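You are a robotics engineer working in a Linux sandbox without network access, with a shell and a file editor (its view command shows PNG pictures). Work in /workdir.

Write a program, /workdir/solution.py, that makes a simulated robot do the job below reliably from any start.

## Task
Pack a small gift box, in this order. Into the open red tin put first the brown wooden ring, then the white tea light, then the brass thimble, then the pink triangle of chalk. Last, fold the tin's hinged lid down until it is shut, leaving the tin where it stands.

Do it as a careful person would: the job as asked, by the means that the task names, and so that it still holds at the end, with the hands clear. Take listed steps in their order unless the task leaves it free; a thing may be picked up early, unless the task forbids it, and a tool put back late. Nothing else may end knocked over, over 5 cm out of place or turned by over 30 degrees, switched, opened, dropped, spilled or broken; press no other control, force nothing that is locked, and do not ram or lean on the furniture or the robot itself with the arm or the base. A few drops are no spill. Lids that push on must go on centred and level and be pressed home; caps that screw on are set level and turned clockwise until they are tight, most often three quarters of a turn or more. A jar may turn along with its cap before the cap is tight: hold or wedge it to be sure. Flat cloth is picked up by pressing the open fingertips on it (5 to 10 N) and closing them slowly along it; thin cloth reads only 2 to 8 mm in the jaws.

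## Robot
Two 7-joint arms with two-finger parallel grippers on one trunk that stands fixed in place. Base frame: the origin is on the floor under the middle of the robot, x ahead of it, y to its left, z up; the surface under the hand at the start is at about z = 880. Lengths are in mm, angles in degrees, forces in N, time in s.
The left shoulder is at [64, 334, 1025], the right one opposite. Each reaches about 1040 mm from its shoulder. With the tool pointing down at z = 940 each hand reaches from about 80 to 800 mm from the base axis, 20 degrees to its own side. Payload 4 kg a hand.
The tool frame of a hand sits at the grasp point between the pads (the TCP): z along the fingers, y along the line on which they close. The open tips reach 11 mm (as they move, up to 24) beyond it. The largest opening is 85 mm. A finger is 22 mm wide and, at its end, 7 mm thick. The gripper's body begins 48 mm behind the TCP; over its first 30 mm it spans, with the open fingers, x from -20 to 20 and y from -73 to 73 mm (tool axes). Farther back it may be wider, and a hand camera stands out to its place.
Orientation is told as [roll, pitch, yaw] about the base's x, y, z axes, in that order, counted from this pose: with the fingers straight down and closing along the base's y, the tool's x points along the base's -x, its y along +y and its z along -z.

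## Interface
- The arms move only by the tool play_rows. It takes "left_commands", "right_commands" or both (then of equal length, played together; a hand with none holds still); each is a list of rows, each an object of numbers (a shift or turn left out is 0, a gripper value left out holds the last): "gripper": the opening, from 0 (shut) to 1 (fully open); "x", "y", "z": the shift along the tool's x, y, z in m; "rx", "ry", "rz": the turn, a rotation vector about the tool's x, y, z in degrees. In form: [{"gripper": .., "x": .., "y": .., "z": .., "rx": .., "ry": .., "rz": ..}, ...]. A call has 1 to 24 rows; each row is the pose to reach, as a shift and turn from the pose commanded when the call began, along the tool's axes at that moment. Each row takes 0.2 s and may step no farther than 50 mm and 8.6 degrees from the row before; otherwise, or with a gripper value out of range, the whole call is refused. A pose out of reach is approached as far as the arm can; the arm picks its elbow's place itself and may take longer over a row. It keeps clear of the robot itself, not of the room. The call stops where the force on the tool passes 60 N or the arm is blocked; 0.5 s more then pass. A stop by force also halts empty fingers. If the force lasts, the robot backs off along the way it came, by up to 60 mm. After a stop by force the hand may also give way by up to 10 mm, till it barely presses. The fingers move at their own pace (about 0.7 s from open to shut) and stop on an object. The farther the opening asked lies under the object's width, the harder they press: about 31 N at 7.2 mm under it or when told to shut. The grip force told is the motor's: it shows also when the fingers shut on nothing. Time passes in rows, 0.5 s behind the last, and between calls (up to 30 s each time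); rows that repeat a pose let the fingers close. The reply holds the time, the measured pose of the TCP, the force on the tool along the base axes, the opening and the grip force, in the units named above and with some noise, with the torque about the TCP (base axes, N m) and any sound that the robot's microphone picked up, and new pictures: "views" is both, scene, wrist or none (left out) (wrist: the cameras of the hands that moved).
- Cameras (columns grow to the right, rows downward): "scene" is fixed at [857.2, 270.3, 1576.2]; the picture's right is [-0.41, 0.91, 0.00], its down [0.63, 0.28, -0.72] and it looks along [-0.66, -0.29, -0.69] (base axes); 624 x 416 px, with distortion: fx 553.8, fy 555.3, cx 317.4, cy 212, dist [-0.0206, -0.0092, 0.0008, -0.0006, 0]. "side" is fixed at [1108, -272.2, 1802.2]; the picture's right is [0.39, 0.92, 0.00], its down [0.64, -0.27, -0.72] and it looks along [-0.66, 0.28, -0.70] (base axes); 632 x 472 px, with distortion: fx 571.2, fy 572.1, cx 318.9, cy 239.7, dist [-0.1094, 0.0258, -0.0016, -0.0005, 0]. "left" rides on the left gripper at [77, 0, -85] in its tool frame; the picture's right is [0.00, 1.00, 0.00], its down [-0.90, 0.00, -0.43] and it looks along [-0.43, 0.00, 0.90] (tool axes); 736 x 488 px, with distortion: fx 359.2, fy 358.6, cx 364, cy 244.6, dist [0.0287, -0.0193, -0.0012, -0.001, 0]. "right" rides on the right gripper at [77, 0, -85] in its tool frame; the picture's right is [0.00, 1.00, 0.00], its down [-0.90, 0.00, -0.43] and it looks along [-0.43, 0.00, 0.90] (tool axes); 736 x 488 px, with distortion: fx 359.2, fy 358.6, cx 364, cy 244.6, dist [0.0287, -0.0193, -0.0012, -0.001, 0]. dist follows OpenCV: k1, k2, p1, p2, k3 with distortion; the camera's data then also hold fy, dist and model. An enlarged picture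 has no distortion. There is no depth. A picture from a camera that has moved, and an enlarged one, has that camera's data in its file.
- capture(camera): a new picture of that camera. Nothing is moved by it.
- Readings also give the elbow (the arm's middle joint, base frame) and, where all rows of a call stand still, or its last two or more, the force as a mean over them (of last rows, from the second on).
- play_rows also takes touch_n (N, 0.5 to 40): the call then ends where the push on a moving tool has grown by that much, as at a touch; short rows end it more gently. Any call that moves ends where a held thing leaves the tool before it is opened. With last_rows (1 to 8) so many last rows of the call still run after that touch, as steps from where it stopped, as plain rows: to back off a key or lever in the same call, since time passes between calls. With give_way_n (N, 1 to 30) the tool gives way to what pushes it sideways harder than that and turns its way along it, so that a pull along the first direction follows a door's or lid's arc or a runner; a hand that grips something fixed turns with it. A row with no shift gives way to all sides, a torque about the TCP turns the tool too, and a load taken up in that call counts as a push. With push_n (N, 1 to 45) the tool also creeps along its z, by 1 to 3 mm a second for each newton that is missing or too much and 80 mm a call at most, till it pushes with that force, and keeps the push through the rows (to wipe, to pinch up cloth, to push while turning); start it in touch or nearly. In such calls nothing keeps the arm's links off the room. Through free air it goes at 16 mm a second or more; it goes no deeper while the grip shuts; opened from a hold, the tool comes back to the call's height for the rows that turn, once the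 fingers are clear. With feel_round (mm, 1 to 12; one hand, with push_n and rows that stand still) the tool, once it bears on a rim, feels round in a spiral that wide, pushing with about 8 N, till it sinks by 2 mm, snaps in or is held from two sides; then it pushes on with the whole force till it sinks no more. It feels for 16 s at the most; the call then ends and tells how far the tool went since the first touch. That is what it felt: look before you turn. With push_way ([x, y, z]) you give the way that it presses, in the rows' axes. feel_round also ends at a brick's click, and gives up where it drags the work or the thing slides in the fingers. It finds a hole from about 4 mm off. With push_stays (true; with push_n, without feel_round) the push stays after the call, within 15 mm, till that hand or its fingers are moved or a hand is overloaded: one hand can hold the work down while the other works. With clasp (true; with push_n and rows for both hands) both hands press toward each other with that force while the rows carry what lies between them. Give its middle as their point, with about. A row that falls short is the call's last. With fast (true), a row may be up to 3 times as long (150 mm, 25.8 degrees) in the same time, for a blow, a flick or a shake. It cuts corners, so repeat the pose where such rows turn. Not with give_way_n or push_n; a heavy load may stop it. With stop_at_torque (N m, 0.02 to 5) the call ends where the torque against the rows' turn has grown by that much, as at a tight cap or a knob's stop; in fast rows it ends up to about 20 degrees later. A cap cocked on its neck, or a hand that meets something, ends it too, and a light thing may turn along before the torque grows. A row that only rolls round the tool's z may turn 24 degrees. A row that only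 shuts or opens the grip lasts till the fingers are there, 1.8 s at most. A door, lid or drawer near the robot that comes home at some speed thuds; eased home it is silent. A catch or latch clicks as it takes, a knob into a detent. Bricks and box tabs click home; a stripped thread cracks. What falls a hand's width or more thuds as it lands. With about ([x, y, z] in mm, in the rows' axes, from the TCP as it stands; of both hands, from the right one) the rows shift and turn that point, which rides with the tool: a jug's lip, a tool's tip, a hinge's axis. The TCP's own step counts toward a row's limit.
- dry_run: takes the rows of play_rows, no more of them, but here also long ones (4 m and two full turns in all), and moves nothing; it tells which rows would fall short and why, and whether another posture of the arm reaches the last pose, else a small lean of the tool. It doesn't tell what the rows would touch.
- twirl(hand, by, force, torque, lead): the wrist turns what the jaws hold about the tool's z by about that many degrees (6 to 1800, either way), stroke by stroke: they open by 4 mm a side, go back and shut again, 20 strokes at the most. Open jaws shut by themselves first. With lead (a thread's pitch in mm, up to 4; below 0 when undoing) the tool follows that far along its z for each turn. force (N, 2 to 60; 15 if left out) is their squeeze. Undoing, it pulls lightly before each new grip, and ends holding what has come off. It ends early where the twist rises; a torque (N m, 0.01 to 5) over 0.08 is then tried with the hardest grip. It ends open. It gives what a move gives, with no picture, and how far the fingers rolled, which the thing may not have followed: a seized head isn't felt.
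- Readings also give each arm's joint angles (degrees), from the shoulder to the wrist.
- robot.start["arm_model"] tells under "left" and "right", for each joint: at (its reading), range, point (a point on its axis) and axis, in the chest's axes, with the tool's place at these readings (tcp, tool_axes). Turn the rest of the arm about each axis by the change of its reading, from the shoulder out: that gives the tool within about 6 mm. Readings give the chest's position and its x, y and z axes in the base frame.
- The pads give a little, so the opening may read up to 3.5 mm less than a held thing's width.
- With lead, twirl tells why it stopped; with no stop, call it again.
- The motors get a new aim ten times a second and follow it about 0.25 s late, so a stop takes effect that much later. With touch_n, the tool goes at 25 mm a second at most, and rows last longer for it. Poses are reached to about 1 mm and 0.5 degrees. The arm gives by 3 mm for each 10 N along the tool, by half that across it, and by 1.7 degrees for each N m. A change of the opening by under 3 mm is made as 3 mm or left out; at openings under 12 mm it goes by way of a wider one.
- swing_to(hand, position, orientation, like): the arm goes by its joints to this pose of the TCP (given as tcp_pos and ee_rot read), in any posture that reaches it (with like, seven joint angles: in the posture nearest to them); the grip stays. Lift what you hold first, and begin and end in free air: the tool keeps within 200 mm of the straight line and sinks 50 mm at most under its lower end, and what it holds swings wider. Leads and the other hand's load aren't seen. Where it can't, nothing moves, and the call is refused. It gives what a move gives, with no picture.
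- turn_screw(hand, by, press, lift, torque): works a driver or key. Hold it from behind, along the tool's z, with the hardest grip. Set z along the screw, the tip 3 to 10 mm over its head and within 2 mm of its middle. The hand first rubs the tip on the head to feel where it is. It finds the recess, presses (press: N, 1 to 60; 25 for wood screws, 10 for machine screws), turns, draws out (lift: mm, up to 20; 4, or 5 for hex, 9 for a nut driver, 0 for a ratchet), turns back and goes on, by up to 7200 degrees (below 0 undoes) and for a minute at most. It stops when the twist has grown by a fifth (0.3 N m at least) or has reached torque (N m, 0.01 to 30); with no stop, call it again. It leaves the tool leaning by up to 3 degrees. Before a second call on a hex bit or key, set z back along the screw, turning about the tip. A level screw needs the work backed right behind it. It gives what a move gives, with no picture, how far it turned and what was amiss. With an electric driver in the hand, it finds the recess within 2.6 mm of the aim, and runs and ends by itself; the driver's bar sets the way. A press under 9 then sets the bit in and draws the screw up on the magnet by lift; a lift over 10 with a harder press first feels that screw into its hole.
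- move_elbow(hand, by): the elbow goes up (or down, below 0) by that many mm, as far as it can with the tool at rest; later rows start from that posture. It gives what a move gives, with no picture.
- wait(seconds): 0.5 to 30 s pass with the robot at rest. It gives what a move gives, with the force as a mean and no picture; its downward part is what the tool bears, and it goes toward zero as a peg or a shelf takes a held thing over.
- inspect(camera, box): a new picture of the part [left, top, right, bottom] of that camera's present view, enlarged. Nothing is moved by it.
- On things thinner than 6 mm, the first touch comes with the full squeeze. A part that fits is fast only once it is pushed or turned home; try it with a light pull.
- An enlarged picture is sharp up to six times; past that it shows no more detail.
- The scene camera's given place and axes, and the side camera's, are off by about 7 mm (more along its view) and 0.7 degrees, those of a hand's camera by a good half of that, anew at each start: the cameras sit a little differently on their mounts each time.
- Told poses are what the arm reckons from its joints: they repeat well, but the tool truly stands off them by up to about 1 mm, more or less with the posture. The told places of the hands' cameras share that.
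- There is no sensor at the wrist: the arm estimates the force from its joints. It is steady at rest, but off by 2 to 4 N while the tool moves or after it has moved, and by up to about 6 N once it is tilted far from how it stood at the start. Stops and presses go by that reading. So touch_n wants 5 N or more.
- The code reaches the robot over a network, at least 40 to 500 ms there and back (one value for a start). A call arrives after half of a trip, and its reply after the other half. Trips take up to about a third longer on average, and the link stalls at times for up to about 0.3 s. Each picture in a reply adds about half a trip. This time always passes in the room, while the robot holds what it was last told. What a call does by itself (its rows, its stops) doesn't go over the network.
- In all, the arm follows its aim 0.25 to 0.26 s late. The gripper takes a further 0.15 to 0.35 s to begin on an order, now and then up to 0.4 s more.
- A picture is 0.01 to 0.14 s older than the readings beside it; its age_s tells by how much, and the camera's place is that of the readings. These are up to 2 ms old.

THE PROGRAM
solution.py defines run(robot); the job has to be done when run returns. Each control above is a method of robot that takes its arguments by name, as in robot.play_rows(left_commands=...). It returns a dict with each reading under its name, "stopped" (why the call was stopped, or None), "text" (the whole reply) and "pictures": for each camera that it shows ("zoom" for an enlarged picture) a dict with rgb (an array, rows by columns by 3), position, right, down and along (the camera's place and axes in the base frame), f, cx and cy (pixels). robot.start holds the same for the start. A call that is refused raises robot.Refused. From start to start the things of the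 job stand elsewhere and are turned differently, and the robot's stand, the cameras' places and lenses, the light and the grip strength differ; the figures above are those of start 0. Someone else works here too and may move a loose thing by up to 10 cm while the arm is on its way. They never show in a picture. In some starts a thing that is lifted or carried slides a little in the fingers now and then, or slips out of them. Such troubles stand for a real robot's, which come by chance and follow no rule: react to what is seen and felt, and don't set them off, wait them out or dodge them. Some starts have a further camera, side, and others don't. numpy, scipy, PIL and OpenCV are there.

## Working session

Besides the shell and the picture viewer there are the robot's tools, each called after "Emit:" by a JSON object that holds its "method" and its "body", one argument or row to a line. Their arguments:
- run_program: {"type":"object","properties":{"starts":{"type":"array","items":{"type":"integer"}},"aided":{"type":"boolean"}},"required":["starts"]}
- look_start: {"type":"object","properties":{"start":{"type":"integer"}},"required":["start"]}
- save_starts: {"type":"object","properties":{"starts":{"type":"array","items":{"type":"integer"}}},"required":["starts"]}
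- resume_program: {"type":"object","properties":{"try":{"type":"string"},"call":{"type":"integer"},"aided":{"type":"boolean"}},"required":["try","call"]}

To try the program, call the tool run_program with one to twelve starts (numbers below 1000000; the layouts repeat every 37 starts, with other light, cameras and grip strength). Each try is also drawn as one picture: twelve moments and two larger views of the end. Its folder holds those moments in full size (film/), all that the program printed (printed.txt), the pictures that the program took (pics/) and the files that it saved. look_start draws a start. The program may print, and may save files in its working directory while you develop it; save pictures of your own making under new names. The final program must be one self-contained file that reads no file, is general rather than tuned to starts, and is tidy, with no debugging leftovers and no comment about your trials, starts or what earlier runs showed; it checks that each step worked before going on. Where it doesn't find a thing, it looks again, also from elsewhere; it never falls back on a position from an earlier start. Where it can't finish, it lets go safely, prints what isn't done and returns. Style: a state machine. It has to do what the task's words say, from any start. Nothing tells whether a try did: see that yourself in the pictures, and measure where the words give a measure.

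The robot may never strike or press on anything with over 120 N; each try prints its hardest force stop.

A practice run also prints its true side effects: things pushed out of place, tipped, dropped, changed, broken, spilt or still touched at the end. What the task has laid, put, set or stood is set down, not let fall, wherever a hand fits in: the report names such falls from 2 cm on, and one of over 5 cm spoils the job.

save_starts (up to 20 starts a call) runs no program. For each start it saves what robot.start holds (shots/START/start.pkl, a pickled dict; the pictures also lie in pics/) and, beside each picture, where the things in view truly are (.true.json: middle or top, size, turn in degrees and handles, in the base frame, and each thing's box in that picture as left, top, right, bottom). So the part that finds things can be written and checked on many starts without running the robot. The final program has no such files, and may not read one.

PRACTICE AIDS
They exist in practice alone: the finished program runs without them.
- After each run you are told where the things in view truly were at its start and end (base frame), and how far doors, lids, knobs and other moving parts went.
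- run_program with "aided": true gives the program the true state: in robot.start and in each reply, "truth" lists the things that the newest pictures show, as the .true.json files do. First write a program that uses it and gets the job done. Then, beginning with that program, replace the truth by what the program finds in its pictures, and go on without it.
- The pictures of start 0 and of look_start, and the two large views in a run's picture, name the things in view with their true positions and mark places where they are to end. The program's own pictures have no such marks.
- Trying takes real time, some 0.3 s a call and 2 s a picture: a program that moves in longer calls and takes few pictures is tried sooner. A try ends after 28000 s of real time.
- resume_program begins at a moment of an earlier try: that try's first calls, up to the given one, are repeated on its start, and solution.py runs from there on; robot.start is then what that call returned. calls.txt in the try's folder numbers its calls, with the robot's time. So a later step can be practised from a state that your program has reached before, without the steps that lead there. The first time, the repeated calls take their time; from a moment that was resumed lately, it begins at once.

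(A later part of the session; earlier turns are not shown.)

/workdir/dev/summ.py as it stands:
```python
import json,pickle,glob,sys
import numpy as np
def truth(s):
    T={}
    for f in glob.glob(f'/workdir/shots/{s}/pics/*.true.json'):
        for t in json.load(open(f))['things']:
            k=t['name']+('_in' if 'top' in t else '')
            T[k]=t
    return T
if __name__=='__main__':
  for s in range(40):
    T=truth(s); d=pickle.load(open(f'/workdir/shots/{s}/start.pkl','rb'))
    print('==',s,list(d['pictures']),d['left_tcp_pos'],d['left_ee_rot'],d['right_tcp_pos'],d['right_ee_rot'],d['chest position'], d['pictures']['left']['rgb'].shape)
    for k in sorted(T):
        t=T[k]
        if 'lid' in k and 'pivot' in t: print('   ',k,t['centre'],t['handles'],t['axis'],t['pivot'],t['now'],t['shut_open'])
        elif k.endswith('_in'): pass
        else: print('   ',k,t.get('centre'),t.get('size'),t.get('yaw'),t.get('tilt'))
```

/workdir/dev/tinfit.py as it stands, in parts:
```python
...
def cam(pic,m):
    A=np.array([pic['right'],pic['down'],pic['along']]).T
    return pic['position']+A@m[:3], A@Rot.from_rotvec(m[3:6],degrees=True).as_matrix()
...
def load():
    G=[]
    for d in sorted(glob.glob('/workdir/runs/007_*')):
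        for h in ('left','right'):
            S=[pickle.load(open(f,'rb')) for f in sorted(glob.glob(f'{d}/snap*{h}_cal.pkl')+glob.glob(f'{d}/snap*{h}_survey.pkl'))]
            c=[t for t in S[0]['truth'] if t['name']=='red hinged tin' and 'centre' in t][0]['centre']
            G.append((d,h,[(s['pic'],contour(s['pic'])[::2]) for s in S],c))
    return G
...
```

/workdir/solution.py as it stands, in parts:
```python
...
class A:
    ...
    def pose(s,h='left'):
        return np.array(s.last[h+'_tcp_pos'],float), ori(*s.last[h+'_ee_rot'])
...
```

View /workdir/dev/m2.png

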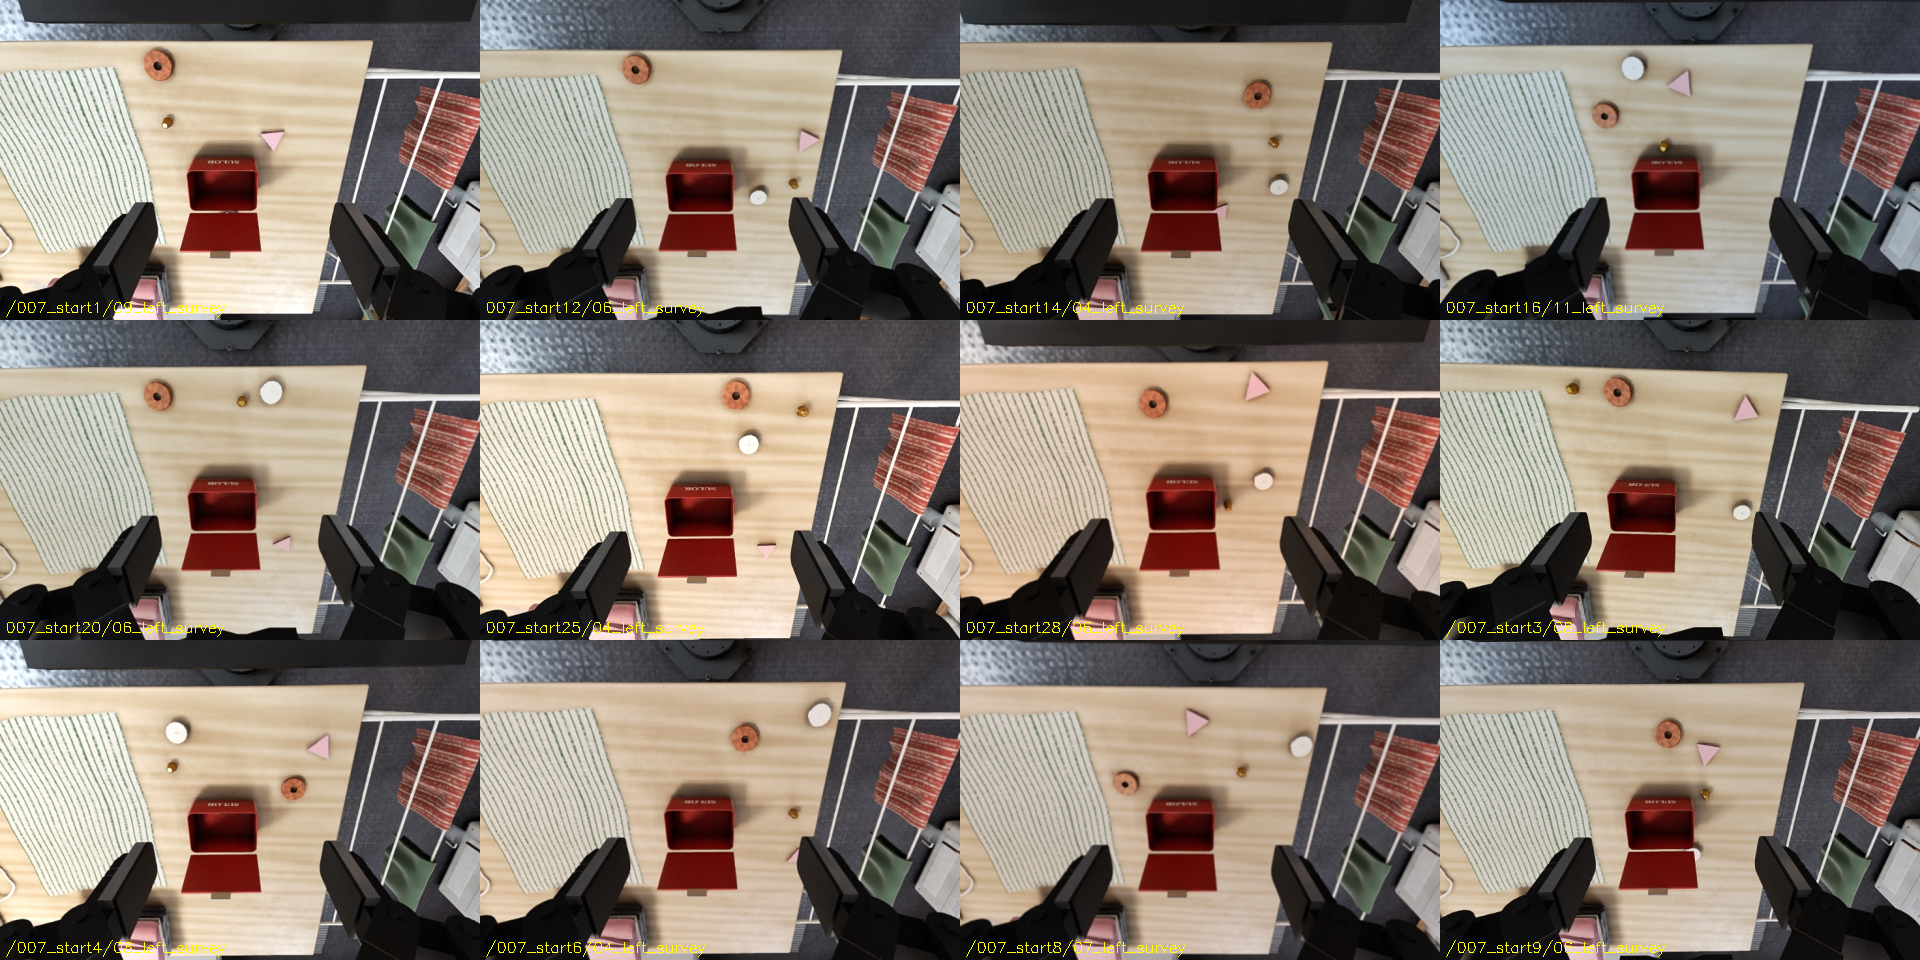

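View /workdir/dev/m1.png

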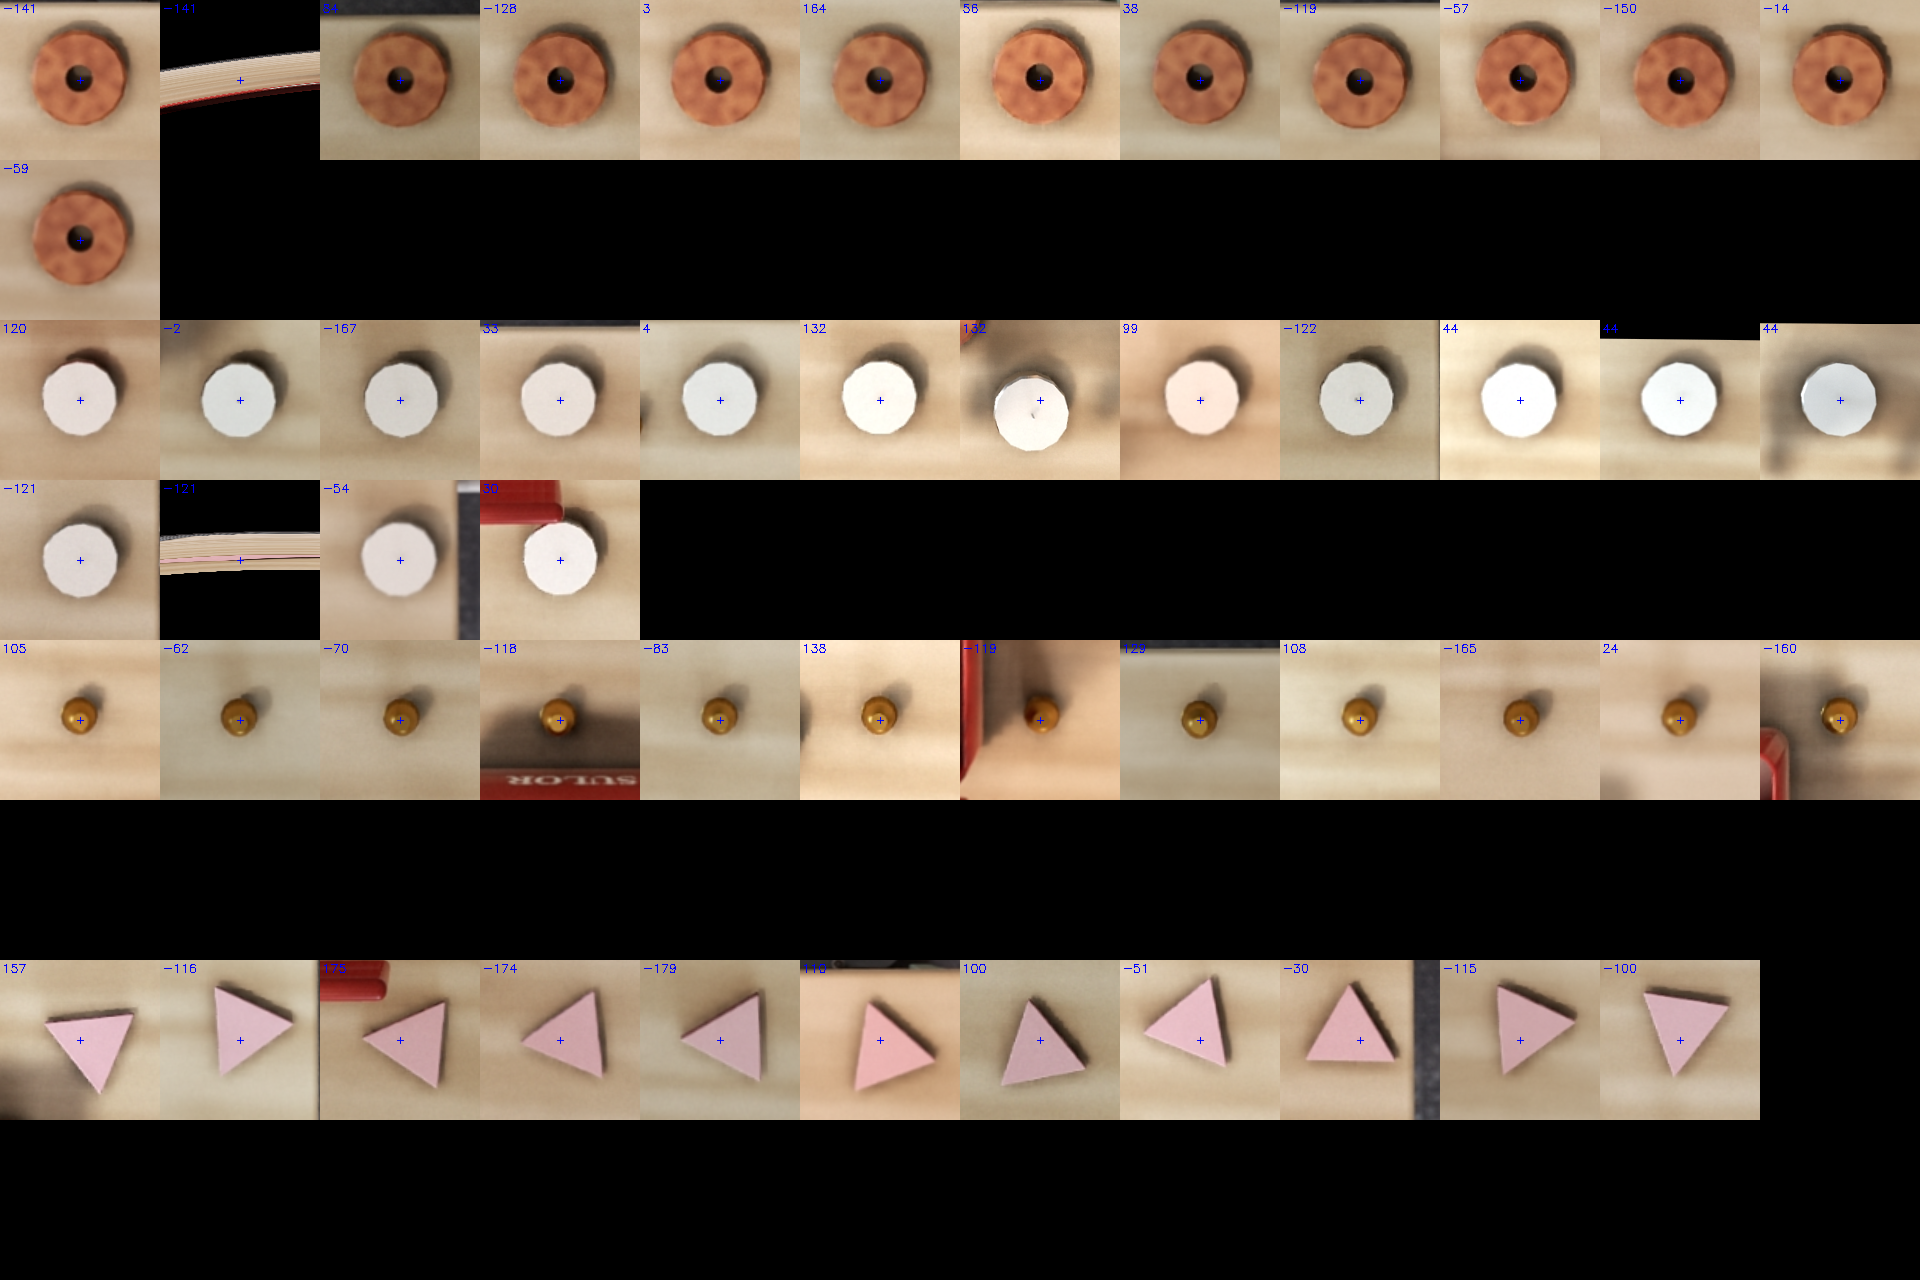

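```bash
cd /workdir/dev && cat > stat.py <<'E'
from tinfit import *
import json
from summ import truth
M=pickle.load(open('mounts.pkl','rb'))
H={'cedar ring':(890,10,19),'tea light':(895,0,14),'thimble':(891,0,6),'tailors chalk':(887,0,7)}
def proj(pic,p,A,P):
    q=(P-p)@A; x=q[...,0]/q[...,2]; y=q[...,1]/q[...,2]; r=x*x+y*y; k1,k2,p1,p2,k3=pic['dist']
    s=1+k1*r+k2*r*r
    u=pic['cx']+pic['f']*(x*s+2*p1*x*y+p2*(r+2*x*x)); v=pic['cy']+pic['fy']*(y*s+p1*(r+2*y*y)+2*p2*x*y)
    bad=(q[...,2]<10)|(r>1.8); return np.where(bad,-9,u).astype(np.float32),np.where(bad,-9,v).astype(np.float32)
def ortho(pic,p,A,c,z,half,step):
    g=np.arange(-half,half+.01,step); X,Y=np.meshgrid(g,g,indexing='ij')
    u,v=proj(pic,p,A,np.dstack([c[0]+X,c[1]+Y,np.full_like(X,z)]))
    return cv2.remap(pic['rgb'],u,v,cv2.INTER_LINEAR).astype(np.float32),X,Y
def feat(im):
    l=np.log(im+4); return np.stack([l[...,0]-l[...,1],l[...,2]-l[...,1],l[...,1]],-1)
def views():
    for f in sorted(glob.glob('/workdir/runs/007_*/snap*')):
        s=pickle.load(open(f,'rb')); pic=s['pic']; h='left' if 'left' in f.split('/')[-1] else 'right'
        st=int(f.split('start')[1].split('/')[0])
        yield f,pic,*cam(pic,M[f.rsplit('/',1)[0],h]),s['truth'],truth(st)['red hinged tin']['centre']
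if __name__=='__main__':
  D={k:[] for k in list(H)+['table']}; SD={k:[] for k in H}
  for f,pic,p,A,T,c in views():
    im,X,Y=ortho(pic,p,A,np.array(c[:2])+[0,50],880,200,4); F=feat(im)[(im[...,1]>80)]
    if len(F)<200: continue
    tb=np.median(F,0); D['table'].append(tb)
    if 'start1/' in f or 'start28/' in f: print(f[-26:],tb.round(2))
    for t in T:
        if t['name'] in H:
            z,r0,r1=H[t['name']]; im,X,Y=ortho(pic,p,A,t['centre'],z,20,1.); m=(np.hypot(X,Y)>=r0)&(np.hypot(X,Y)<=r1)
            if im[m].min()<1: continue
            F=feat(im)[m]-tb; D[t['name']].append(np.median(F,0)); SD[t['name']].append(F.std(0))
  np.set_printoptions(precision=2,suppress=True)
  for k in D:
    print(k,len(D[k])); print(np.percentile(D[k],[3,10,25,50,75,90,97],axis=0).T)
    if k in SD: print('  within sd',np.median(SD[k],0))
E
mv stat.py cstat.py; python cstat.py
```

```text
1/snap_00_right_survey.pkl [ 0.13 -0.17  5.19]
art1/snap_01_right_cal.pkl [ 0.13 -0.18  5.14]
art1/snap_02_right_cal.pkl [ 0.13 -0.18  5.3 ]
art1/snap_03_right_cal.pkl [ 0.14 -0.19  5.27]
rt1/snap_04_right_item.pkl [ 0.12 -0.17  5.2 ]
rt1/snap_05_right_near.pkl [ 0.13 -0.18  5.16]
rt1/snap_06_right_item.pkl [ 0.14 -0.19  5.15]
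rt1/snap_07_right_item.pkl [ 0.13 -0.18  5.27]
rt1/snap_08_right_near.pkl [ 0.14 -0.19  5.14]
t1/snap_09_left_survey.pkl [ 0.08 -0.15  5.35]
tart1/snap_10_left_cal.pkl [ 0.09 -0.16  5.21]
tart1/snap_11_left_cal.pkl [ 0.09 -0.16  5.16]
tart1/snap_12_left_cal.pkl [ 0.1  -0.17  5.16]
art1/snap_13_left_item.pkl [ 0.09 -0.15  5.28]
8/snap_00_right_survey.pkl [ 0.07 -0.14  5.08]
rt28/snap_01_right_cal.pkl [ 0.07 -0.15  5.25]
rt28/snap_02_right_cal.pkl [ 0.07 -0.15  5.16]
rt28/snap_03_right_cal.pkl [ 0.08 -0.16  5.19]
t28/snap_04_right_item.pkl [ 0.07 -0.14  5.2 ]
t28/snap_05_right_near.pkl [ 0.08 -0.16  5.16]
28/snap_06_left_survey.pkl [ 0.17 -0.2   5.22]
art28/snap_07_left_cal.pkl [ 0.18 -0.21  5.28]
art28/snap_08_left_cal.pkl [ 0.18 -0.22  5.34]
art28/snap_09_left_cal.pkl [ 0.18 -0.23  5.26]
rt28/snap_10_left_item.pkl [ 0.18 -0.21  5.26]
rt28/snap_11_left_item.pkl [ 0.18 -0.21  5.29]
rt28/snap_12_left_item.pkl [ 0.17 -0.19  5.23]
rt28/snap_13_left_near.pkl [ 0.17 -0.19  5.2 ]
cedar ring 114
[[ 0.21  0.28  0.34  0.38  0.43  0.45  0.46]
 [-0.26 -0.25 -0.23 -0.2  -0.15 -0.13 -0.09]
 [-0.69 -0.61 -0.56 -0.5  -0.44 -0.35 -0.26]]
  within sd [0.04 0.02 0.09]
tea light 125
[[-0.11 -0.1  -0.09 -0.08 -0.08  1.27  1.95]
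 [-0.08  0.02  0.13  0.14  0.15  0.16  0.16]
 [-2.64 -2.18  0.17  0.2   0.21  0.23  0.24]]
  within sd [0.   0.   0.02]
thimble 120
[[ 0.02  0.17  0.23  0.27  0.3   0.33  0.37]
 [-1.   -0.94 -0.86 -0.78 -0.7  -0.52  0.07]
 [-1.23 -0.88 -0.76 -0.66 -0.56 -0.42 -0.34]]
  within sd [0.11 0.25 0.29]
tailors chalk 119
[[-0.04  0.07  0.08  0.09  0.1   0.11  1.05]
 [-0.01  0.12  0.18  0.19  0.2   0.22  0.24]
 [-2.1  -1.4  -0.04 -0.01  0.01  0.02  0.05]]
  within sd [0.   0.   0.01]
table 171
[[ 0.07  0.08  0.09  0.1   0.12  0.13  0.17]
 [-0.21 -0.19 -0.18 -0.17 -0.15 -0.14 -0.13]
 [ 5.08  5.13  5.15  5.2   5.26  5.32  5.37]]
```

```bash
cd /workdir/dev && python - <<'E'
import pickle,numpy as np,glob
d=pickle.load(open('/workdir/shots/0/start.pkl','rb'))
for h in ('left','right'):
    m=d['arm_model'][h]
    print(h, m if not isinstance(m,dict) else {k:v for k,v in m.items()})
P=[]
for s in range(40):
    d=pickle.load(open(f'/workdir/shots/{s}/start.pkl','rb'))
    P.append(np.r_[d['left_tcp_pos'],d['left_ee_rot'],d['right_tcp_pos'],d['right_ee_rot'],d['chest position']])
np.set_printoptions(precision=0,suppress=True,linewidth=200)
print(np.min(P,0));print(np.max(P,0))
E
cat ../runs/007_start1/printed.txt | cut -c1-220 | head -20; cat ../runs/007_start1/calls.txt | head
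```

```text
left {'at': [48.72, -1.85, 20.68, 76.85, 0.74, 104.97, 152.1], 'range': [[-175.0, 175.0], [-126.0, 126.0], [-175.0, 175.0], [2.0, 145.0], [-175.0, 175.0], [-117.0, 117.0], [-175.0, 175.0]], 'point': [[60.0, 330.0, -128.4], [64.0, 333.5, 0.0], [64.3, 342.9, 210.3], [56.9, 342.3, 420.6], [231.9, 242.5, 474.2], [322.4, 194.5, 501.4], [322.1, 194.7, 334.0]], 'axis': [[0.0, 0.0, -1.0], [0.7515, 0.6598, 0.0], [-0.0213, 0.0243, 0.9995], [0.4702, 0.8825, -0.0114], [0.8543, -0.4518, 0.2569], [0.4672, 0.8841, 0.0011], [-0.0008, 0.0017, -1.0]], 'slides': [False, False, False, False, False, False, False], 'tcp': [322.0, 194.9, 191.9], 'tool_axes': [[-1.0, -0.0008, 0.0008], [-0.0008, 1.0, 0.0017], [-0.0008, 0.0017, -1.0]]}
right {'at': [27.8, 6.43, -7.84, 80.13, 0.88, 93.46, 144.42], 'range': [[-175.0, 175.0], [-126.0, 126.0], [-175.0, 175.0], [2.0, 145.0], [-175.0, 175.0], [-117.0, 117.0], [-175.0, 175.0]], 'point': [[60.0, -330.0, -128.4], [62.5, -334.8, 0.0], [86.3, -329.4, 209.1], [103.4, -313.2, 418.2], [269.0, -187.1, 431.1], [354.9, -125.5, 437.5], [355.0, -125.3, 270.1]], 'axis': [[0.0, 0.0, 1.0], [-0.4664, 0.8846, 0.0], [-0.099, -0.0522, -0.9937], [-0.5819, 0.8131, 0.0153], [-0.8122, -0.5802, -0.0611], [-0.5812, 0.8137, 0.0], [-0.0007, -0.0005, 1.0]], 'slides': [False, False, False, False, False, False, False], 'tcp': [355.1, -125.2, 128.0], 'tool_axes': [[-1.0, 0.0008, -0.0007], [0.0008, 1.0, 0.0005], [0.0007, 0.0005, -1.0]]}
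[ 312.   39. 1152.   -0.   -0.   -0.  325. -282. 1152.   -0.   -0.   -0.   -0.   -0. 1025.]
[ 458.  264. 1230.    0.    0.    0.  424.  -56. 1232.    0.    0.    0.    0.    0. 1025.]
park 3.8 [230.7, 449.8, 1249.8] [-0.2, -0.1, 29.8] F [0.3, -1.3, -0.4] gap 85.2 0.0 [17.7, -16.0, 32.4, 79.2, 9.1, 114.0, 167.7] None {}
survey 6.0 [279.9, -19.8, 1229.8] [-0.2, 0.0, 0.0] F [-0.4, 0.9, -1.8] gap 85.2 0.0 [16.0, 21.0, -66.8, 58.1, 20.9, 112.2, 106.8] None {}
cal 8.2 [420.3, -64.5, 1089.5] [0.1, 0.1, 0.1] F [-1.6, 2.4, -1.8] gap 85.2 0.1 [-0.6, 30.9, -65.1, 74.4, 27.6, 91.3, 119.7] None {}
cal 11.5 [419.7, -65.0, 1090.0] [0.0, 0.0, -90.3] F [-1.5, -0.4, -1.7] gap 85.2 0.1 [10.0, 23.3, -41.4, 74.9, 15.2, 87.3, 40.0] None {}
cal 14.9 [420.1, -65.4, 1090.5] [-0.3, -0.1, 179.9] F [-0.8, 0.6, 0.6] gap 85.2 0.0 [21.6, 20.0, -21.4, 75.3, 6.9, 85.9, -42.4] None {}
park 39.7 [230.3, -449.8, 1248.8] [0.2, 0.2, -30.0] F [0.5, 1.7, -2.9] gap 85.2 0.0 [-2.4, -13.1, 21.8, 79.1, 4.9, 113.1, 175.6] None {}
survey 43.9 [280.6, -18.8, 1229.4] [0.3, -0.1, 0.1] F [1.1, 0.5, -1.7] gap 85.2 0.1 [46.5, 17.6, -18.9, 52.4, 6.2, 111.0, 117.5] None {}
cal 46.8 [419.2, -36.4, 1089.3] [0.0, 0.2, 0.0] F [0.0, 0.3, 0.3] gap 85.2 0.0 [36.4, 29.4, -17.0, 60.5, 8.1, 91.2, 128.7] None {}
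cal 50.9 [420.0, -34.7, 1090.3] [0.2, 0.1, 89.9] F [0.6, -0.9, -1.1] gap 85.2 0.1 [46.1, 28.1, 2.0, 61.1, -1.2, 90.8, 45.7] None {}
cal 54.2 [420.0, -34.3, 1089.2] [0.2, 0.1, -179.6] F [1.0, 0.3, -0.4] gap 85.2 0.1 [56.6, 28.3, 21.3, 62.2, -10.0, 90.9, -38.3] None {}
1 3.8 s play_rows
2 6.0 s play_rows
3 6.2 s capture
4 8.2 s play_rows
5 8.4 s capture
6 11.5 s play_rows
7 11.7 s capture
8 14.9 s play_rows
9 15.1 s capture
10 18.2 s play_rows
```

```bash
mkdir -p /workdir/dev && cd /workdir/dev && cp ../solution.py collect.py && cat > main.py <<'E'
"""Pack the gift tin: ring, tea light, thimble and chalk go in, then the lid is folded shut.

The job is a state machine (class Packer).  It rests on three layers: a model of the hand and of
what stands on the table, a planner that tests poses and routes against that model, and the
finding of things in pictures.

Lengths are in mm, angles in degrees.  A pose is [x, y, z, lean, roll, yaw] of a TCP: lean tips
the hand toward its camera, roll tips it along the line on which the fingers close.  In the tin's
own frame, u points from its middle to the hinge and v runs along the hinge.
"""
import itertools
from collections import Counter
from dataclasses import dataclass, field, replace
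from enum import Enum, auto

import cv2
import numpy as np
from scipy.optimize import least_squares
from scipy.spatial.transform import Rotation

# ---------------------------------------------------------------------------- the things

TABLE = 880.0
FLOOR = TABLE + 4                        # the tin's floor
RIM = TABLE + 60
TIN_U, TIN_V, TIN_CORNER, WALL = 45.0, 65.0, 10.0, 3.0
HINGE_U = 47.0
LID_LENGTH, LID_HALF, LID_THICK = 93.5, 66.0, 5.0
TAB_END, TAB_HALF = 111.0, 17.0          # the metal tab on the lid's free edge


@dataclass(frozen=True)
class Kind:
    """Shape, colour and handling of one of the things to pack."""
    name: str
    round: bool
    foot: float          # radius at the bottom (to the corners, for the triangle)
    head: float          # radius at the top
    height: float
    width: float         # between the pads
    grip_height: float   # of the fingertips over its bottom
    tint: tuple          # log red/green, log blue/green and log green, less those of the table
    spread: tuple
    berth: tuple         # its best place (u, v) in the tin
    lean: float          # the lean of the hand that suits this place


RING = Kind('brown wooden ring', True, 23.7, 23.7, 10, 46.5, 2.5,
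            (0.39, -0.20, -0.5), (0.17, 0.20, 0.7), (-15, 12), 0)
TEA_LIGHT = Kind('white tea light', True, 19, 19, 15, 37.5, 3.0,
                 (-0.085, 0.145, 0.1), (0.07, 0.08, 0.5), (20, -26), 14)
THIMBLE = Kind('brass thimble', True, 9.5, 6.5, 21, 18, 4.0,
               (0.27, -0.90, -0.6), (0.30, 0.50, 0.9), (27, 28), 20)
CHALK = Kind('pink chalk', False, 26, 26, 7, 38.5, 1.2,
             (0.10, 0.20, -0.1), (0.075, 0.12, 0.6), (-16, -26), 0)
ORDER = (RING, TEA_LIGHT, THIMBLE, CHALK)


def heading(angle):
    """Unit vectors in the plane at these angles."""
    return np.stack([np.cos(np.radians(angle)), np.sin(np.radians(angle))], -1)


def at_height(xy, z):
    xy = np.asarray(xy, float)
    return np.concatenate([xy, np.broadcast_to(z, xy.shape[:-1])[..., None]], -1)


def wrap(angle, period=360):
    return (angle + period / 2) % period - period / 2


def box_distance(u, v, half_u, half_v, corner=0.0):
    """Signed distance to a rectangle with rounded corners."""
    a, b = np.abs(u) - half_u + corner, np.abs(v) - half_v + corner
    return np.hypot(np.maximum(a, 0), np.maximum(b, 0)) + np.minimum(np.maximum(a, b), 0) - corner


@dataclass
class Spot:
    """Where a thing lies: its middle, the bearing of a corner and the height of its bottom."""
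    kind: Kind
    xy: np.ndarray
    yaw: float = 0.0
    base: float = TABLE

    @property
    def top(self):
        return self.base + self.kind.height

    def outline(self, radius):
        angles = np.arange(0, 360, 10)
        if not self.kind.round:
            radius = radius / 2 / np.cos(np.radians(angles % 120 - 60))[:, None]
        return self.xy + radius * heading(angles + self.yaw)

    def hull(self):
        return np.vstack([at_height(self.outline(self.kind.foot), self.base),
                          at_height(self.outline(self.kind.head), self.top)])

    def distance(self, xy):
        offset = xy - self.xy
        if self.kind.round:
            return np.hypot(offset[..., 0], offset[..., 1]) - self.kind.foot
        return (offset @ heading(self.yaw + np.array([60, 180, 300])).T).max(-1) - self.kind.foot / 2


@dataclass
class Tin:
    x: float
    y: float
    yaw: float
    lid: float

    @property
    def xy(self):
        return np.array([self.x, self.y])

    def local(self, xy):
        return (xy - self.xy) @ heading(self.yaw + np.array([0, 90])).T

    def place(self, uv):
        return self.xy + np.asarray(uv) @ heading(self.yaw + np.array([0, 90]))

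    def holds(self, xy):
        return bool(np.all(np.abs(self.local(xy)) < (TIN_U, TIN_V)))

    def on_lid(self, along, out):
        """(u, z) of the point that lies so far along the lid and so far out from its inner face."""
        cos, sin = heading(self.lid)
        return np.array([HINGE_U - along * cos + out * sin, RIM + along * sin + out * cos])

    def hulls(self):
        """Corner points of the body and of the lid, each a convex solid."""
        arc = (TIN_U - TIN_CORNER, TIN_V - TIN_CORNER) + TIN_CORNER * heading(np.arange(0, 91, 15))
        outline = self.place(np.vstack([arc * s for s in itertools.product((1, -1), repeat=2)]))
        body = np.vstack([at_height(outline, TABLE + 2), at_height(outline, RIM - 0.5)])
        lid = np.array([(*self.on_lid(along, out), side * (LID_HALF - a))
                        for a, b, c in 1.5 - 1.5 * np.eye(3) for side in (1, -1)
                        for along in (2 + b, LID_LENGTH - b) for out in (c, LID_THICK - c)])
        return body, at_height(self.place(lid[:, [0, 2]]), lid[:, 1])


# ---------------------------------------------------------------------------- hand and arm

DOWN = np.diag([-1.0, 1.0, -1.0])        # the tool's axes with the fingers straight down
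OPEN = 85.0
EYE = np.array([77.0, 0.0, -85.0])       # the hand camera, in the tool frame
EYE_TILT = 25.5
SIDES = {'left': 1, 'right': -1}
SHOULDER = np.array([62.0, 334.0, 1025.0])
UPPER_ARM, FOREARM, WRIST_TO_TCP = 420.6, 314.4, 310.0
PARK = np.array([230.0, 450.0, 1210.0, 0.0, 0.0, 60.0])


def axes_of(poses):
    angles = np.asarray(poses, float)[..., 3:] * (-1, 1, 1)
    return Rotation.from_euler('yxz', angles, degrees=True).as_matrix() @ DOWN


def carried(poses, points):
    """Base coordinates of points in the tool frame, for each of the poses."""
    return poses[..., None, :3] + points @ np.swapaxes(axes_of(poses), -1, -2)


def in_tool(pose, points):
    return (points - pose[:3]) @ axes_of(pose)


def raised(poses, by):
    return poses + np.multiply.outer(by, (0, 0, 1, 0, 0, 0))


def grid(*values):
    """All combinations of the values, one in each row."""
    return np.stack(np.meshgrid(*values, indexing='ij'), -1).reshape(-1, len(values)).astype(float)


def tip_reach(gap):
    """How far the fingertips stand beyond the TCP: they move on an arc."""
    return np.sqrt(57.5 ** 2 - (gap / 2 - 5.5) ** 2) - 33.5


def tip_corners(gap):
    return grid((-11, 11), (-gap / 2 - 7, gap / 2 + 7), (tip_reach(gap),))


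def finger_balls(gap):
    """Rows [x, y, z, radius] of balls that fill both fingers and their linkage."""
    inner, tip = gap / 2, tip_reach(gap)
    swing = np.arctan2(tip + 33.5, inner - 5.9) - np.arctan2(44, 37)
    knuckle, heel, root = (inner + 7.3, tip - 44.5), (inner + 25.3, tip - 51), (13.2, -78.1)
    crank = (30.6 + 31.8 * np.cos(swing - 0.13), -84.1 + 31.8 * np.sin(swing - 0.13))
    balls = [grid((-8, 0, 8), (inner + 3, inner + 9.5), tip - np.arange(3, 39, 7), (3,))]
    for start, end, count, half in ((knuckle, heel, 4, 7.5), (heel, crank, 8, 9), (knuckle, root, 5, 11)):
        balls += [grid((-half, half), (y,), (z,), (6,)) for y, z in np.linspace(start, end, count)]
    balls = np.vstack(balls)
    return np.vstack([balls, balls * (1, -1, 1, 1)])


BODY_BALLS = np.vstack([
    grid((-10, 10), (-30, -10, 10, 30), (-58, -72), (10,)),                    # palm
    np.c_[32 * heading(np.arange(0, 360, 30)), np.full((12, 2), (-86, 8))],    # flange
    grid((0,), (0,), (-124, -150, -180, -220, -260), (46,)),                   # wrist
    grid((-49,), (-12, 0, 12), (-85, -101, -118), (6,)),                       # connector
    grid((55, 78, 103), (-8, 8), (-83, -108), (9,)),                           # camera
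    grid((42, 67), (-36, 0, 36), (-126, -154), (13,))])                        # vision module


def hand_balls(gap, load=()):
    """The whole hand, with the points (tool frame) of what it holds."""
    load = np.reshape(load, (-1, 3))
    return np.vstack([finger_balls(gap), BODY_BALLS, np.c_[load, np.zeros(len(load))]])


def free_yaw(side, poses):
    """The yaw at which the last joint stands in the middle of its range."""
    wrist = poses[..., :3] - WRIST_TO_TCP * axes_of(poses)[..., 2] - SHOULDER * (1, SIDES[side], 1)
    return np.degrees(np.arctan2(wrist[..., 1], wrist[..., 0])) + 180 * SIDES[side]


def reachable(side, poses, spare=0.0):
    """Whether the arm, with its elbow up, reaches the poses within its joints' limits."""
    tool = axes_of(poses)[..., 2]
    wrist = poses[..., :3] - WRIST_TO_TCP * tool - SHOULDER * (1, SIDES[side], 1)
    span, level = np.linalg.norm(wrist, axis=-1), np.hypot(wrist[..., 0], wrist[..., 1])
    cos = (span ** 2 + FOREARM ** 2 - UPPER_ARM ** 2) / (2 * span * FOREARM)
    slope = np.arctan2(wrist[..., 2], level) - np.arccos(np.clip(cos, -1, 1))
    forearm = at_height(wrist[..., :2] * (np.cos(slope) / level)[..., None], np.sin(slope))
    bend = np.degrees(np.arccos(np.clip((forearm * tool).sum(-1), -1, 1)))
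    return ((span < 722 - spare) & (level > 110 + spare) & (bend < 116 - spare / 4)
            & (np.abs(poses[..., 5] - free_yaw(side, poses)) < 176 - spare))


# ---------------------------------------------------------------------------- planning

ROUTE_MARGIN = 12.0
OPEN_WIDE = (16.0, 10.0)                 # by how much the opening exceeds a thing on the way to it
RELEASE = 6.0                            # and when it is let go in the tin


class Trouble(Exception):
    """A step did not go as planned."""


def cheapest(poses, costs, allowed):
    """Index of the cheapest pose that passes the test, or None."""
    order = np.argsort(costs, kind='stable')
    for start in range(0, len(order), 200):
        batch = order[start:start + 200]
        good = batch[allowed(poses[batch])]
        if len(good):
            return good[0]
    return None


def interpolate(corners):
    """Closely spaced poses along the straight lines through the corners."""
    path = [np.array(corners[:1], float)]
    for a, b in zip(corners, corners[1:]):
        count = int(max(np.linalg.norm(b[:3] - a[:3]) / 4, np.abs(b[3:] - a[3:]).max() / 1.5)) + 1
        path.append(np.linspace(a, b, count + 1)[1:])
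    return np.vstack(path)


def travel_of(path):
    """For each step of a path, the most that a point of the hand moves."""
    probes = carried(path, np.array([[0, 60, 20], [0, -60, 20], [110, 0, -90], [-55, 0, -120]]))
    return np.linalg.norm(np.diff(probes, axis=0), axis=-1).max(-1)


@dataclass
class Grasp:
    side: str
    pose: np.ndarray
    opening: float
    cost: float


@dataclass
class Scene:
    """What stands on the table.  Each obstacle is an upright prism, so up is always safe."""
    tin: Tin = None
    spots: dict = field(default_factory=dict)

    def without(self, *kinds):
        return Scene(self.tin, {k: s for k, s in self.spots.items() if k not in kinds})

    def prisms(self, xy):
        """For each obstacle: the level distance of the points from it, and its top."""
        for spot in self.spots.values():
            yield spot.distance(xy), spot.top
        if self.tin is None:
            return
        u, v = np.moveaxis(self.tin.local(xy), -1, 0)
        half = WALL / 2
        yield np.abs(box_distance(u, v, TIN_U - half, TIN_V - half, TIN_CORNER - half)) - half, RIM
        for span, half_v in (((0, LID_LENGTH), LID_HALF), ((LID_LENGTH, TAB_END), TAB_HALF)):
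            edge = np.array([self.tin.on_lid(*p) for p in grid(span, (0, LID_THICK))])
            low, high = edge.min(0), edge.max(0)
            yield box_distance(u - (low[0] + high[0]) / 2, v, (high[0] - low[0]) / 2, half_v), high[1]

    def clearance(self, poses, balls):
        """The least distance between the balls and the obstacles, for each pose."""
        points = carried(poses, balls[:, :3])
        least = np.full(points.shape[:-1], 1000.0)
        for distance, top in self.prisms(points[..., :2]):
            least = np.minimum(least, np.hypot(np.maximum(distance, 0), np.maximum(points[..., 2] - top, 0)))
        return (least - balls[:, 3]).min(-1)

    def lift_needed(self, poses, balls):
        """How far each pose has to rise to pass over everything with the margin of a route."""
        points, room = carried(poses, balls[:, :3]), balls[:, 3] + ROUTE_MARGIN
        lowest = np.broadcast_to(TABLE + room, points.shape[:-1])
        for distance, top in self.prisms(points[..., :2]):
            square = room ** 2 - np.maximum(distance, 0) ** 2
            lowest = np.where(square > 0, np.maximum(lowest, top + np.sqrt(np.abs(square))), lowest)
        return np.maximum((lowest - points[..., 2]).max(-1), 0)

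    def route(self, side, start, goal, balls, least_z):
        """A path that rises straight up, crosses over or round the obstacles, and ends over the goal."""
        middle = (start + goal) / 2
        ways = [[start, goal]]
        if self.tin is not None:
            front, left, right = self.tin.place([(-130, 0), (-20, 160), (-20, -160)])
            for xy in (front, left, right):
                ways += [[start, np.r_[xy, middle[2], turn[3:]], goal] for turn in (start, middle, goal)]
        for yaw in (start[5], middle[5], goal[5]):
            away = np.radians(free_yaw(side, middle) - 180 - yaw)
            ways.append([start, np.r_[middle[:3], 20 * np.cos(away), 20 * np.sin(away), yaw], goal])
        best, best_cost = None, np.inf
        for way in ways:
            path = interpolate(way)
            run = np.r_[0, np.cumsum(travel_of(path))]
            z = np.maximum(path[:, 2] + self.lift_needed(path, balls), least_z)
            path[:, 2] = (z - 1.5 * np.abs(run[:, None] - run)).max(1)
            cost = run[-1] + 3 * (path[:, 2].max() - middle[2]) + 2000 * np.mean(~reachable(side, path))
            if cost < best_cost:
                best, best_cost = path, cost
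        return np.vstack([interpolate([start, best[0]]), best])

    def vantage(self, side, now, eyes, target, gap):
        """A pose that puts the hand camera at one of the eyes, with the target well in view."""
        eyes = np.atleast_2d(eyes)
        options = grid(range(len(eyes)), (-10, 0, 10, 20), (-15, 0, 15), SIDES[side] * np.arange(-45, 331, 15))
        choice, poses = options[:, 0].astype(int), np.c_[np.zeros((len(options), 3)), options[:, 1:]]
        axes = axes_of(poses)
        poses[:, :3] = eyes[choice] - axes @ EYE
        sight = np.einsum('ni,nij->nj', target - eyes[choice], axes)
        under = np.degrees(np.arctan2(-sight[:, 0], sight[:, 2])) - EYE_TILT
        aside = np.degrees(np.arctan2(sight[:, 1], sight[:, 2]))
        costs = (np.abs(poses[:, 5] - now[5]) / 12 + np.hypot(poses[:, 3], poses[:, 4]) / 4
                 + np.hypot(under + 10, aside) / 2 + 10 * choice)
        framed = (under > -27) & (under < 5) & (np.abs(aside) < 22)
        poses, balls = poses[framed], hand_balls(gap)
        best = cheapest(poses, costs[framed],
                        lambda p: reachable(side, p, 12) & (self.lift_needed(p, balls) == 0))
        return None if best is None else poses[best]

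    def grasp(self, side, now, spot):
        """The best way for this arm to take the thing, or None."""
        kind, others = spot.kind, self.without(spot.kind)
        if kind.round:
            yaws, leans = np.arange(-350, 351, 10), np.unique([0, 7, 14, 20, 26, 32])
        else:
            yaws, leans = wrap(spot.yaw + 90, 60) + np.arange(-360, 361, 60), (0, 6, 12, 18)
        poses = grid((0,), (0,), (0,), leans, (0,), yaws)
        tips = np.tile(spot.xy, (len(poses), 1))
        if not kind.round:               # one pad meets a corner, the other the side across from it
            tips += kind.foot / 4 * heading(spot.yaw + 3 * wrap(poses[:, 5] + 90 - spot.yaw, 120) * 0
                                            + poses[:, 5] + 90 - spot.yaw
                                            + 3 * np.abs(wrap(poses[:, 5] + 90 - spot.yaw, 120)))
        poses[:, :2] = tips - tip_reach(kind.width) * axes_of(poses)[:, :2, 2]
        poses[:, 2] = spot.base + kind.grip_height - carried(poses, tip_corners(kind.width))[..., 2].min(1)
        costs = (np.abs(poses[:, 3] - kind.lean) * (1 if kind.round else 3)
                 + np.abs(wrap(poses[:, 5] - self.tin.yaw)) / 30 + np.abs(poses[:, 5] - now[5]) / 30)
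        sight = np.c_[np.linspace(EYE, (0, 0, tip_reach(kind.width)), 30), np.full(30, 2)]
        best = None
        for extra, margin, penalty in ((OPEN_WIDE[0], 10, 0), (OPEN_WIDE[0], 6, 12), (OPEN_WIDE[1], 3, 30)):
            balls = np.vstack([hand_balls(kind.width + extra), finger_balls(kind.width), sight])
            index = cheapest(poses, costs, lambda p: (
                reachable(side, p, 10) & reachable(side, raised(p, 70))
                & (others.clearance(raised(p, -3), balls) > margin)))
            if index is not None and (best is None or costs[index] + penalty < best.cost):
                best = Grasp(side, poses[index], kind.width + extra, costs[index] + penalty)
        return best

    def placement(self, side, kind, load, grasp_lean):
        """The pose that sets the load down in the tin, and the height of what it then lies on."""
        others = self.without(kind)
        supports = [None] + [s for s in others.spots.values()
                             if self.tin.holds(s.xy) and s.kind is not THIMBLE]
        turns = grid(grasp_lean + np.array([-18, -12, -6, 0, 6]), np.arange(-16, 17, 4), (-10, 0, 10))
        tilt = np.hypot(turns[:, 0] - grasp_lean, turns[:, 1])
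        keep = (tilt < 19) & (turns[:, 0] > -7)
        turns, tilt = np.c_[np.zeros((keep.sum(), 3)), turns[keep] + (0, 0, self.tin.yaw)], tilt[keep]
        turns[:, :2] = -carried(turns, load).mean(1)[:, :2]
        turns[:, 2] = -carried(turns, np.vstack([load, tip_corners(kind.width)]))[..., 2].min(1)
        turn_costs = 0.4 * tilt + 0.2 * np.abs(turns[:, 5] - self.tin.yaw)
        balls = hand_balls(kind.width + RELEASE, load)
        sites = grid(np.arange(-31, 32, 2), np.arange(-44, 45, 2))
        for margin, support in ((3.0, supports[0]), (2.0, supports[0]),
                                *((3.0, s) for s in supports[1:]), (0.5, supports[0])):
            scene, level = (others, FLOOR) if support is None else (others.without(support.kind), support.top)
            xy = self.tin.place(sites)
            room = np.min([d for d, top in scene.prisms(xy) if top > level], axis=0)
            fits = room > (kind.foot if kind.round else kind.foot / 2) + margin
            if support is not None:
                fits &= support.distance(xy) < -10
            wish = self.tin.place(kind.berth) if support is None else support.xy
            shifts = np.c_[at_height(xy[fits], level), np.zeros((fits.sum(), 3))]
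            poses = (shifts[:, None] + turns).reshape(-1, 6)
            costs = (np.linalg.norm(xy[fits] - wish, axis=1)[:, None] + turn_costs).ravel()
            sparse = balls[::7]
            best = cheapest(poses, costs, lambda p: reachable(side, p) & scene.clear(p, (sparse, balls), margin))
            if best is not None:
                return poses[best], level
        raise Trouble('no room for it in the tin')

    def clear(self, poses, ball_sets, margin):
        good = np.ones(len(poses), bool)
        for balls in ball_sets:
            if good.any():
                good[good] = self.clearance(poses[good], balls) > margin
        return good
E
cat > tplan.py <<'E'
import sys,time; sys.path.insert(0,'/workdir/dev')
from main import *
np.set_printoptions(precision=1,suppress=True,linewidth=200)
tin=Tin(500,0,0,92); sc=Scene(tin)
for kind in ORDER:
    sp=Spot(kind,np.array([330.,50.]),yaw=90 if len(sys.argv)<2 else -90); sc.spots[kind]=sp
    g=sc.grasp('left',np.zeros(6),sp)
    load=in_tool(g.pose,at_height(np.vstack([sp.outline(kind.foot),sp.outline(kind.foot/2)[::3]]),sp.base))
    t=time.time(); p,level=sc.placement('left',kind,load,g.pose[3])
    c=carried(p,load).mean(0)
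    print(kind.name,g.pose,g.opening,'->',p-[500,0,0,0,0,0],level,tin.local(c[:2]),sc.without(kind).clearance(p,hand_balls(kind.width+RELEASE,load)).round(1),round(time.time()-t,2))
    sc.spots[kind]=Spot(kind,c[:2],sp.yaw+p[5]-g.pose[5],level)
    if kind is RING: sc.spots[kind].xy[1]=35
E
python tplan.py; python tplan.py x
```

```text
brown wooden ring [330.   50.  903.7   0.    0.    0. ] 62.5 -> [-15.    8.7 910.8   0.    8.    0. ] 884.0 [-15.  12.] 3.3 0.01
white tea light [324.6  50.  907.4  14.    0.    0. ] 53.5 -> [ 10.7 -18.6 915.3  20.  -16.    0. ] 884.0 [ 19. -26.] 4.1 0.01
brass thimble [321.8  50.  910.2  20.    0.    0. ] 34.0 -> [ 18.8  21.7 915.5  20.   12.    0. ] 884.0 [27. 28.] 4.1 0.01
pink chalk [330.   56.5 903.5   0.    0.    0. ] 54.5 -> [-17.  -21.3 912.7   0.  -16.    0. ] 884.0 [-17. -34.] 2.1 0.14
brown wooden ring [330.   50.  903.7   0.    0.    0. ] 62.5 -> [-15.    8.7 910.8   0.    8.    0. ] 884.0 [-15.  12.] 3.3 0.01
white tea light [324.6  50.  907.4  14.    0.    0. ] 53.5 -> [ 10.7 -18.6 915.3  20.  -16.    0. ] 884.0 [ 19. -26.] 4.1 0.01
brass thimble [321.8  50.  910.2  20.    0.    0. ] 34.0 -> [ 18.8  21.7 915.5  20.   12.    0. ] 884.0 [27. 28.] 4.1 0.01
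pink chalk [330.   43.5 903.5   0.    0.    0. ] 54.5 -> [-15.   21.9 918.8   0.    4.    0. ] 894.0 [-15.  30.] 0.7 0.25
```

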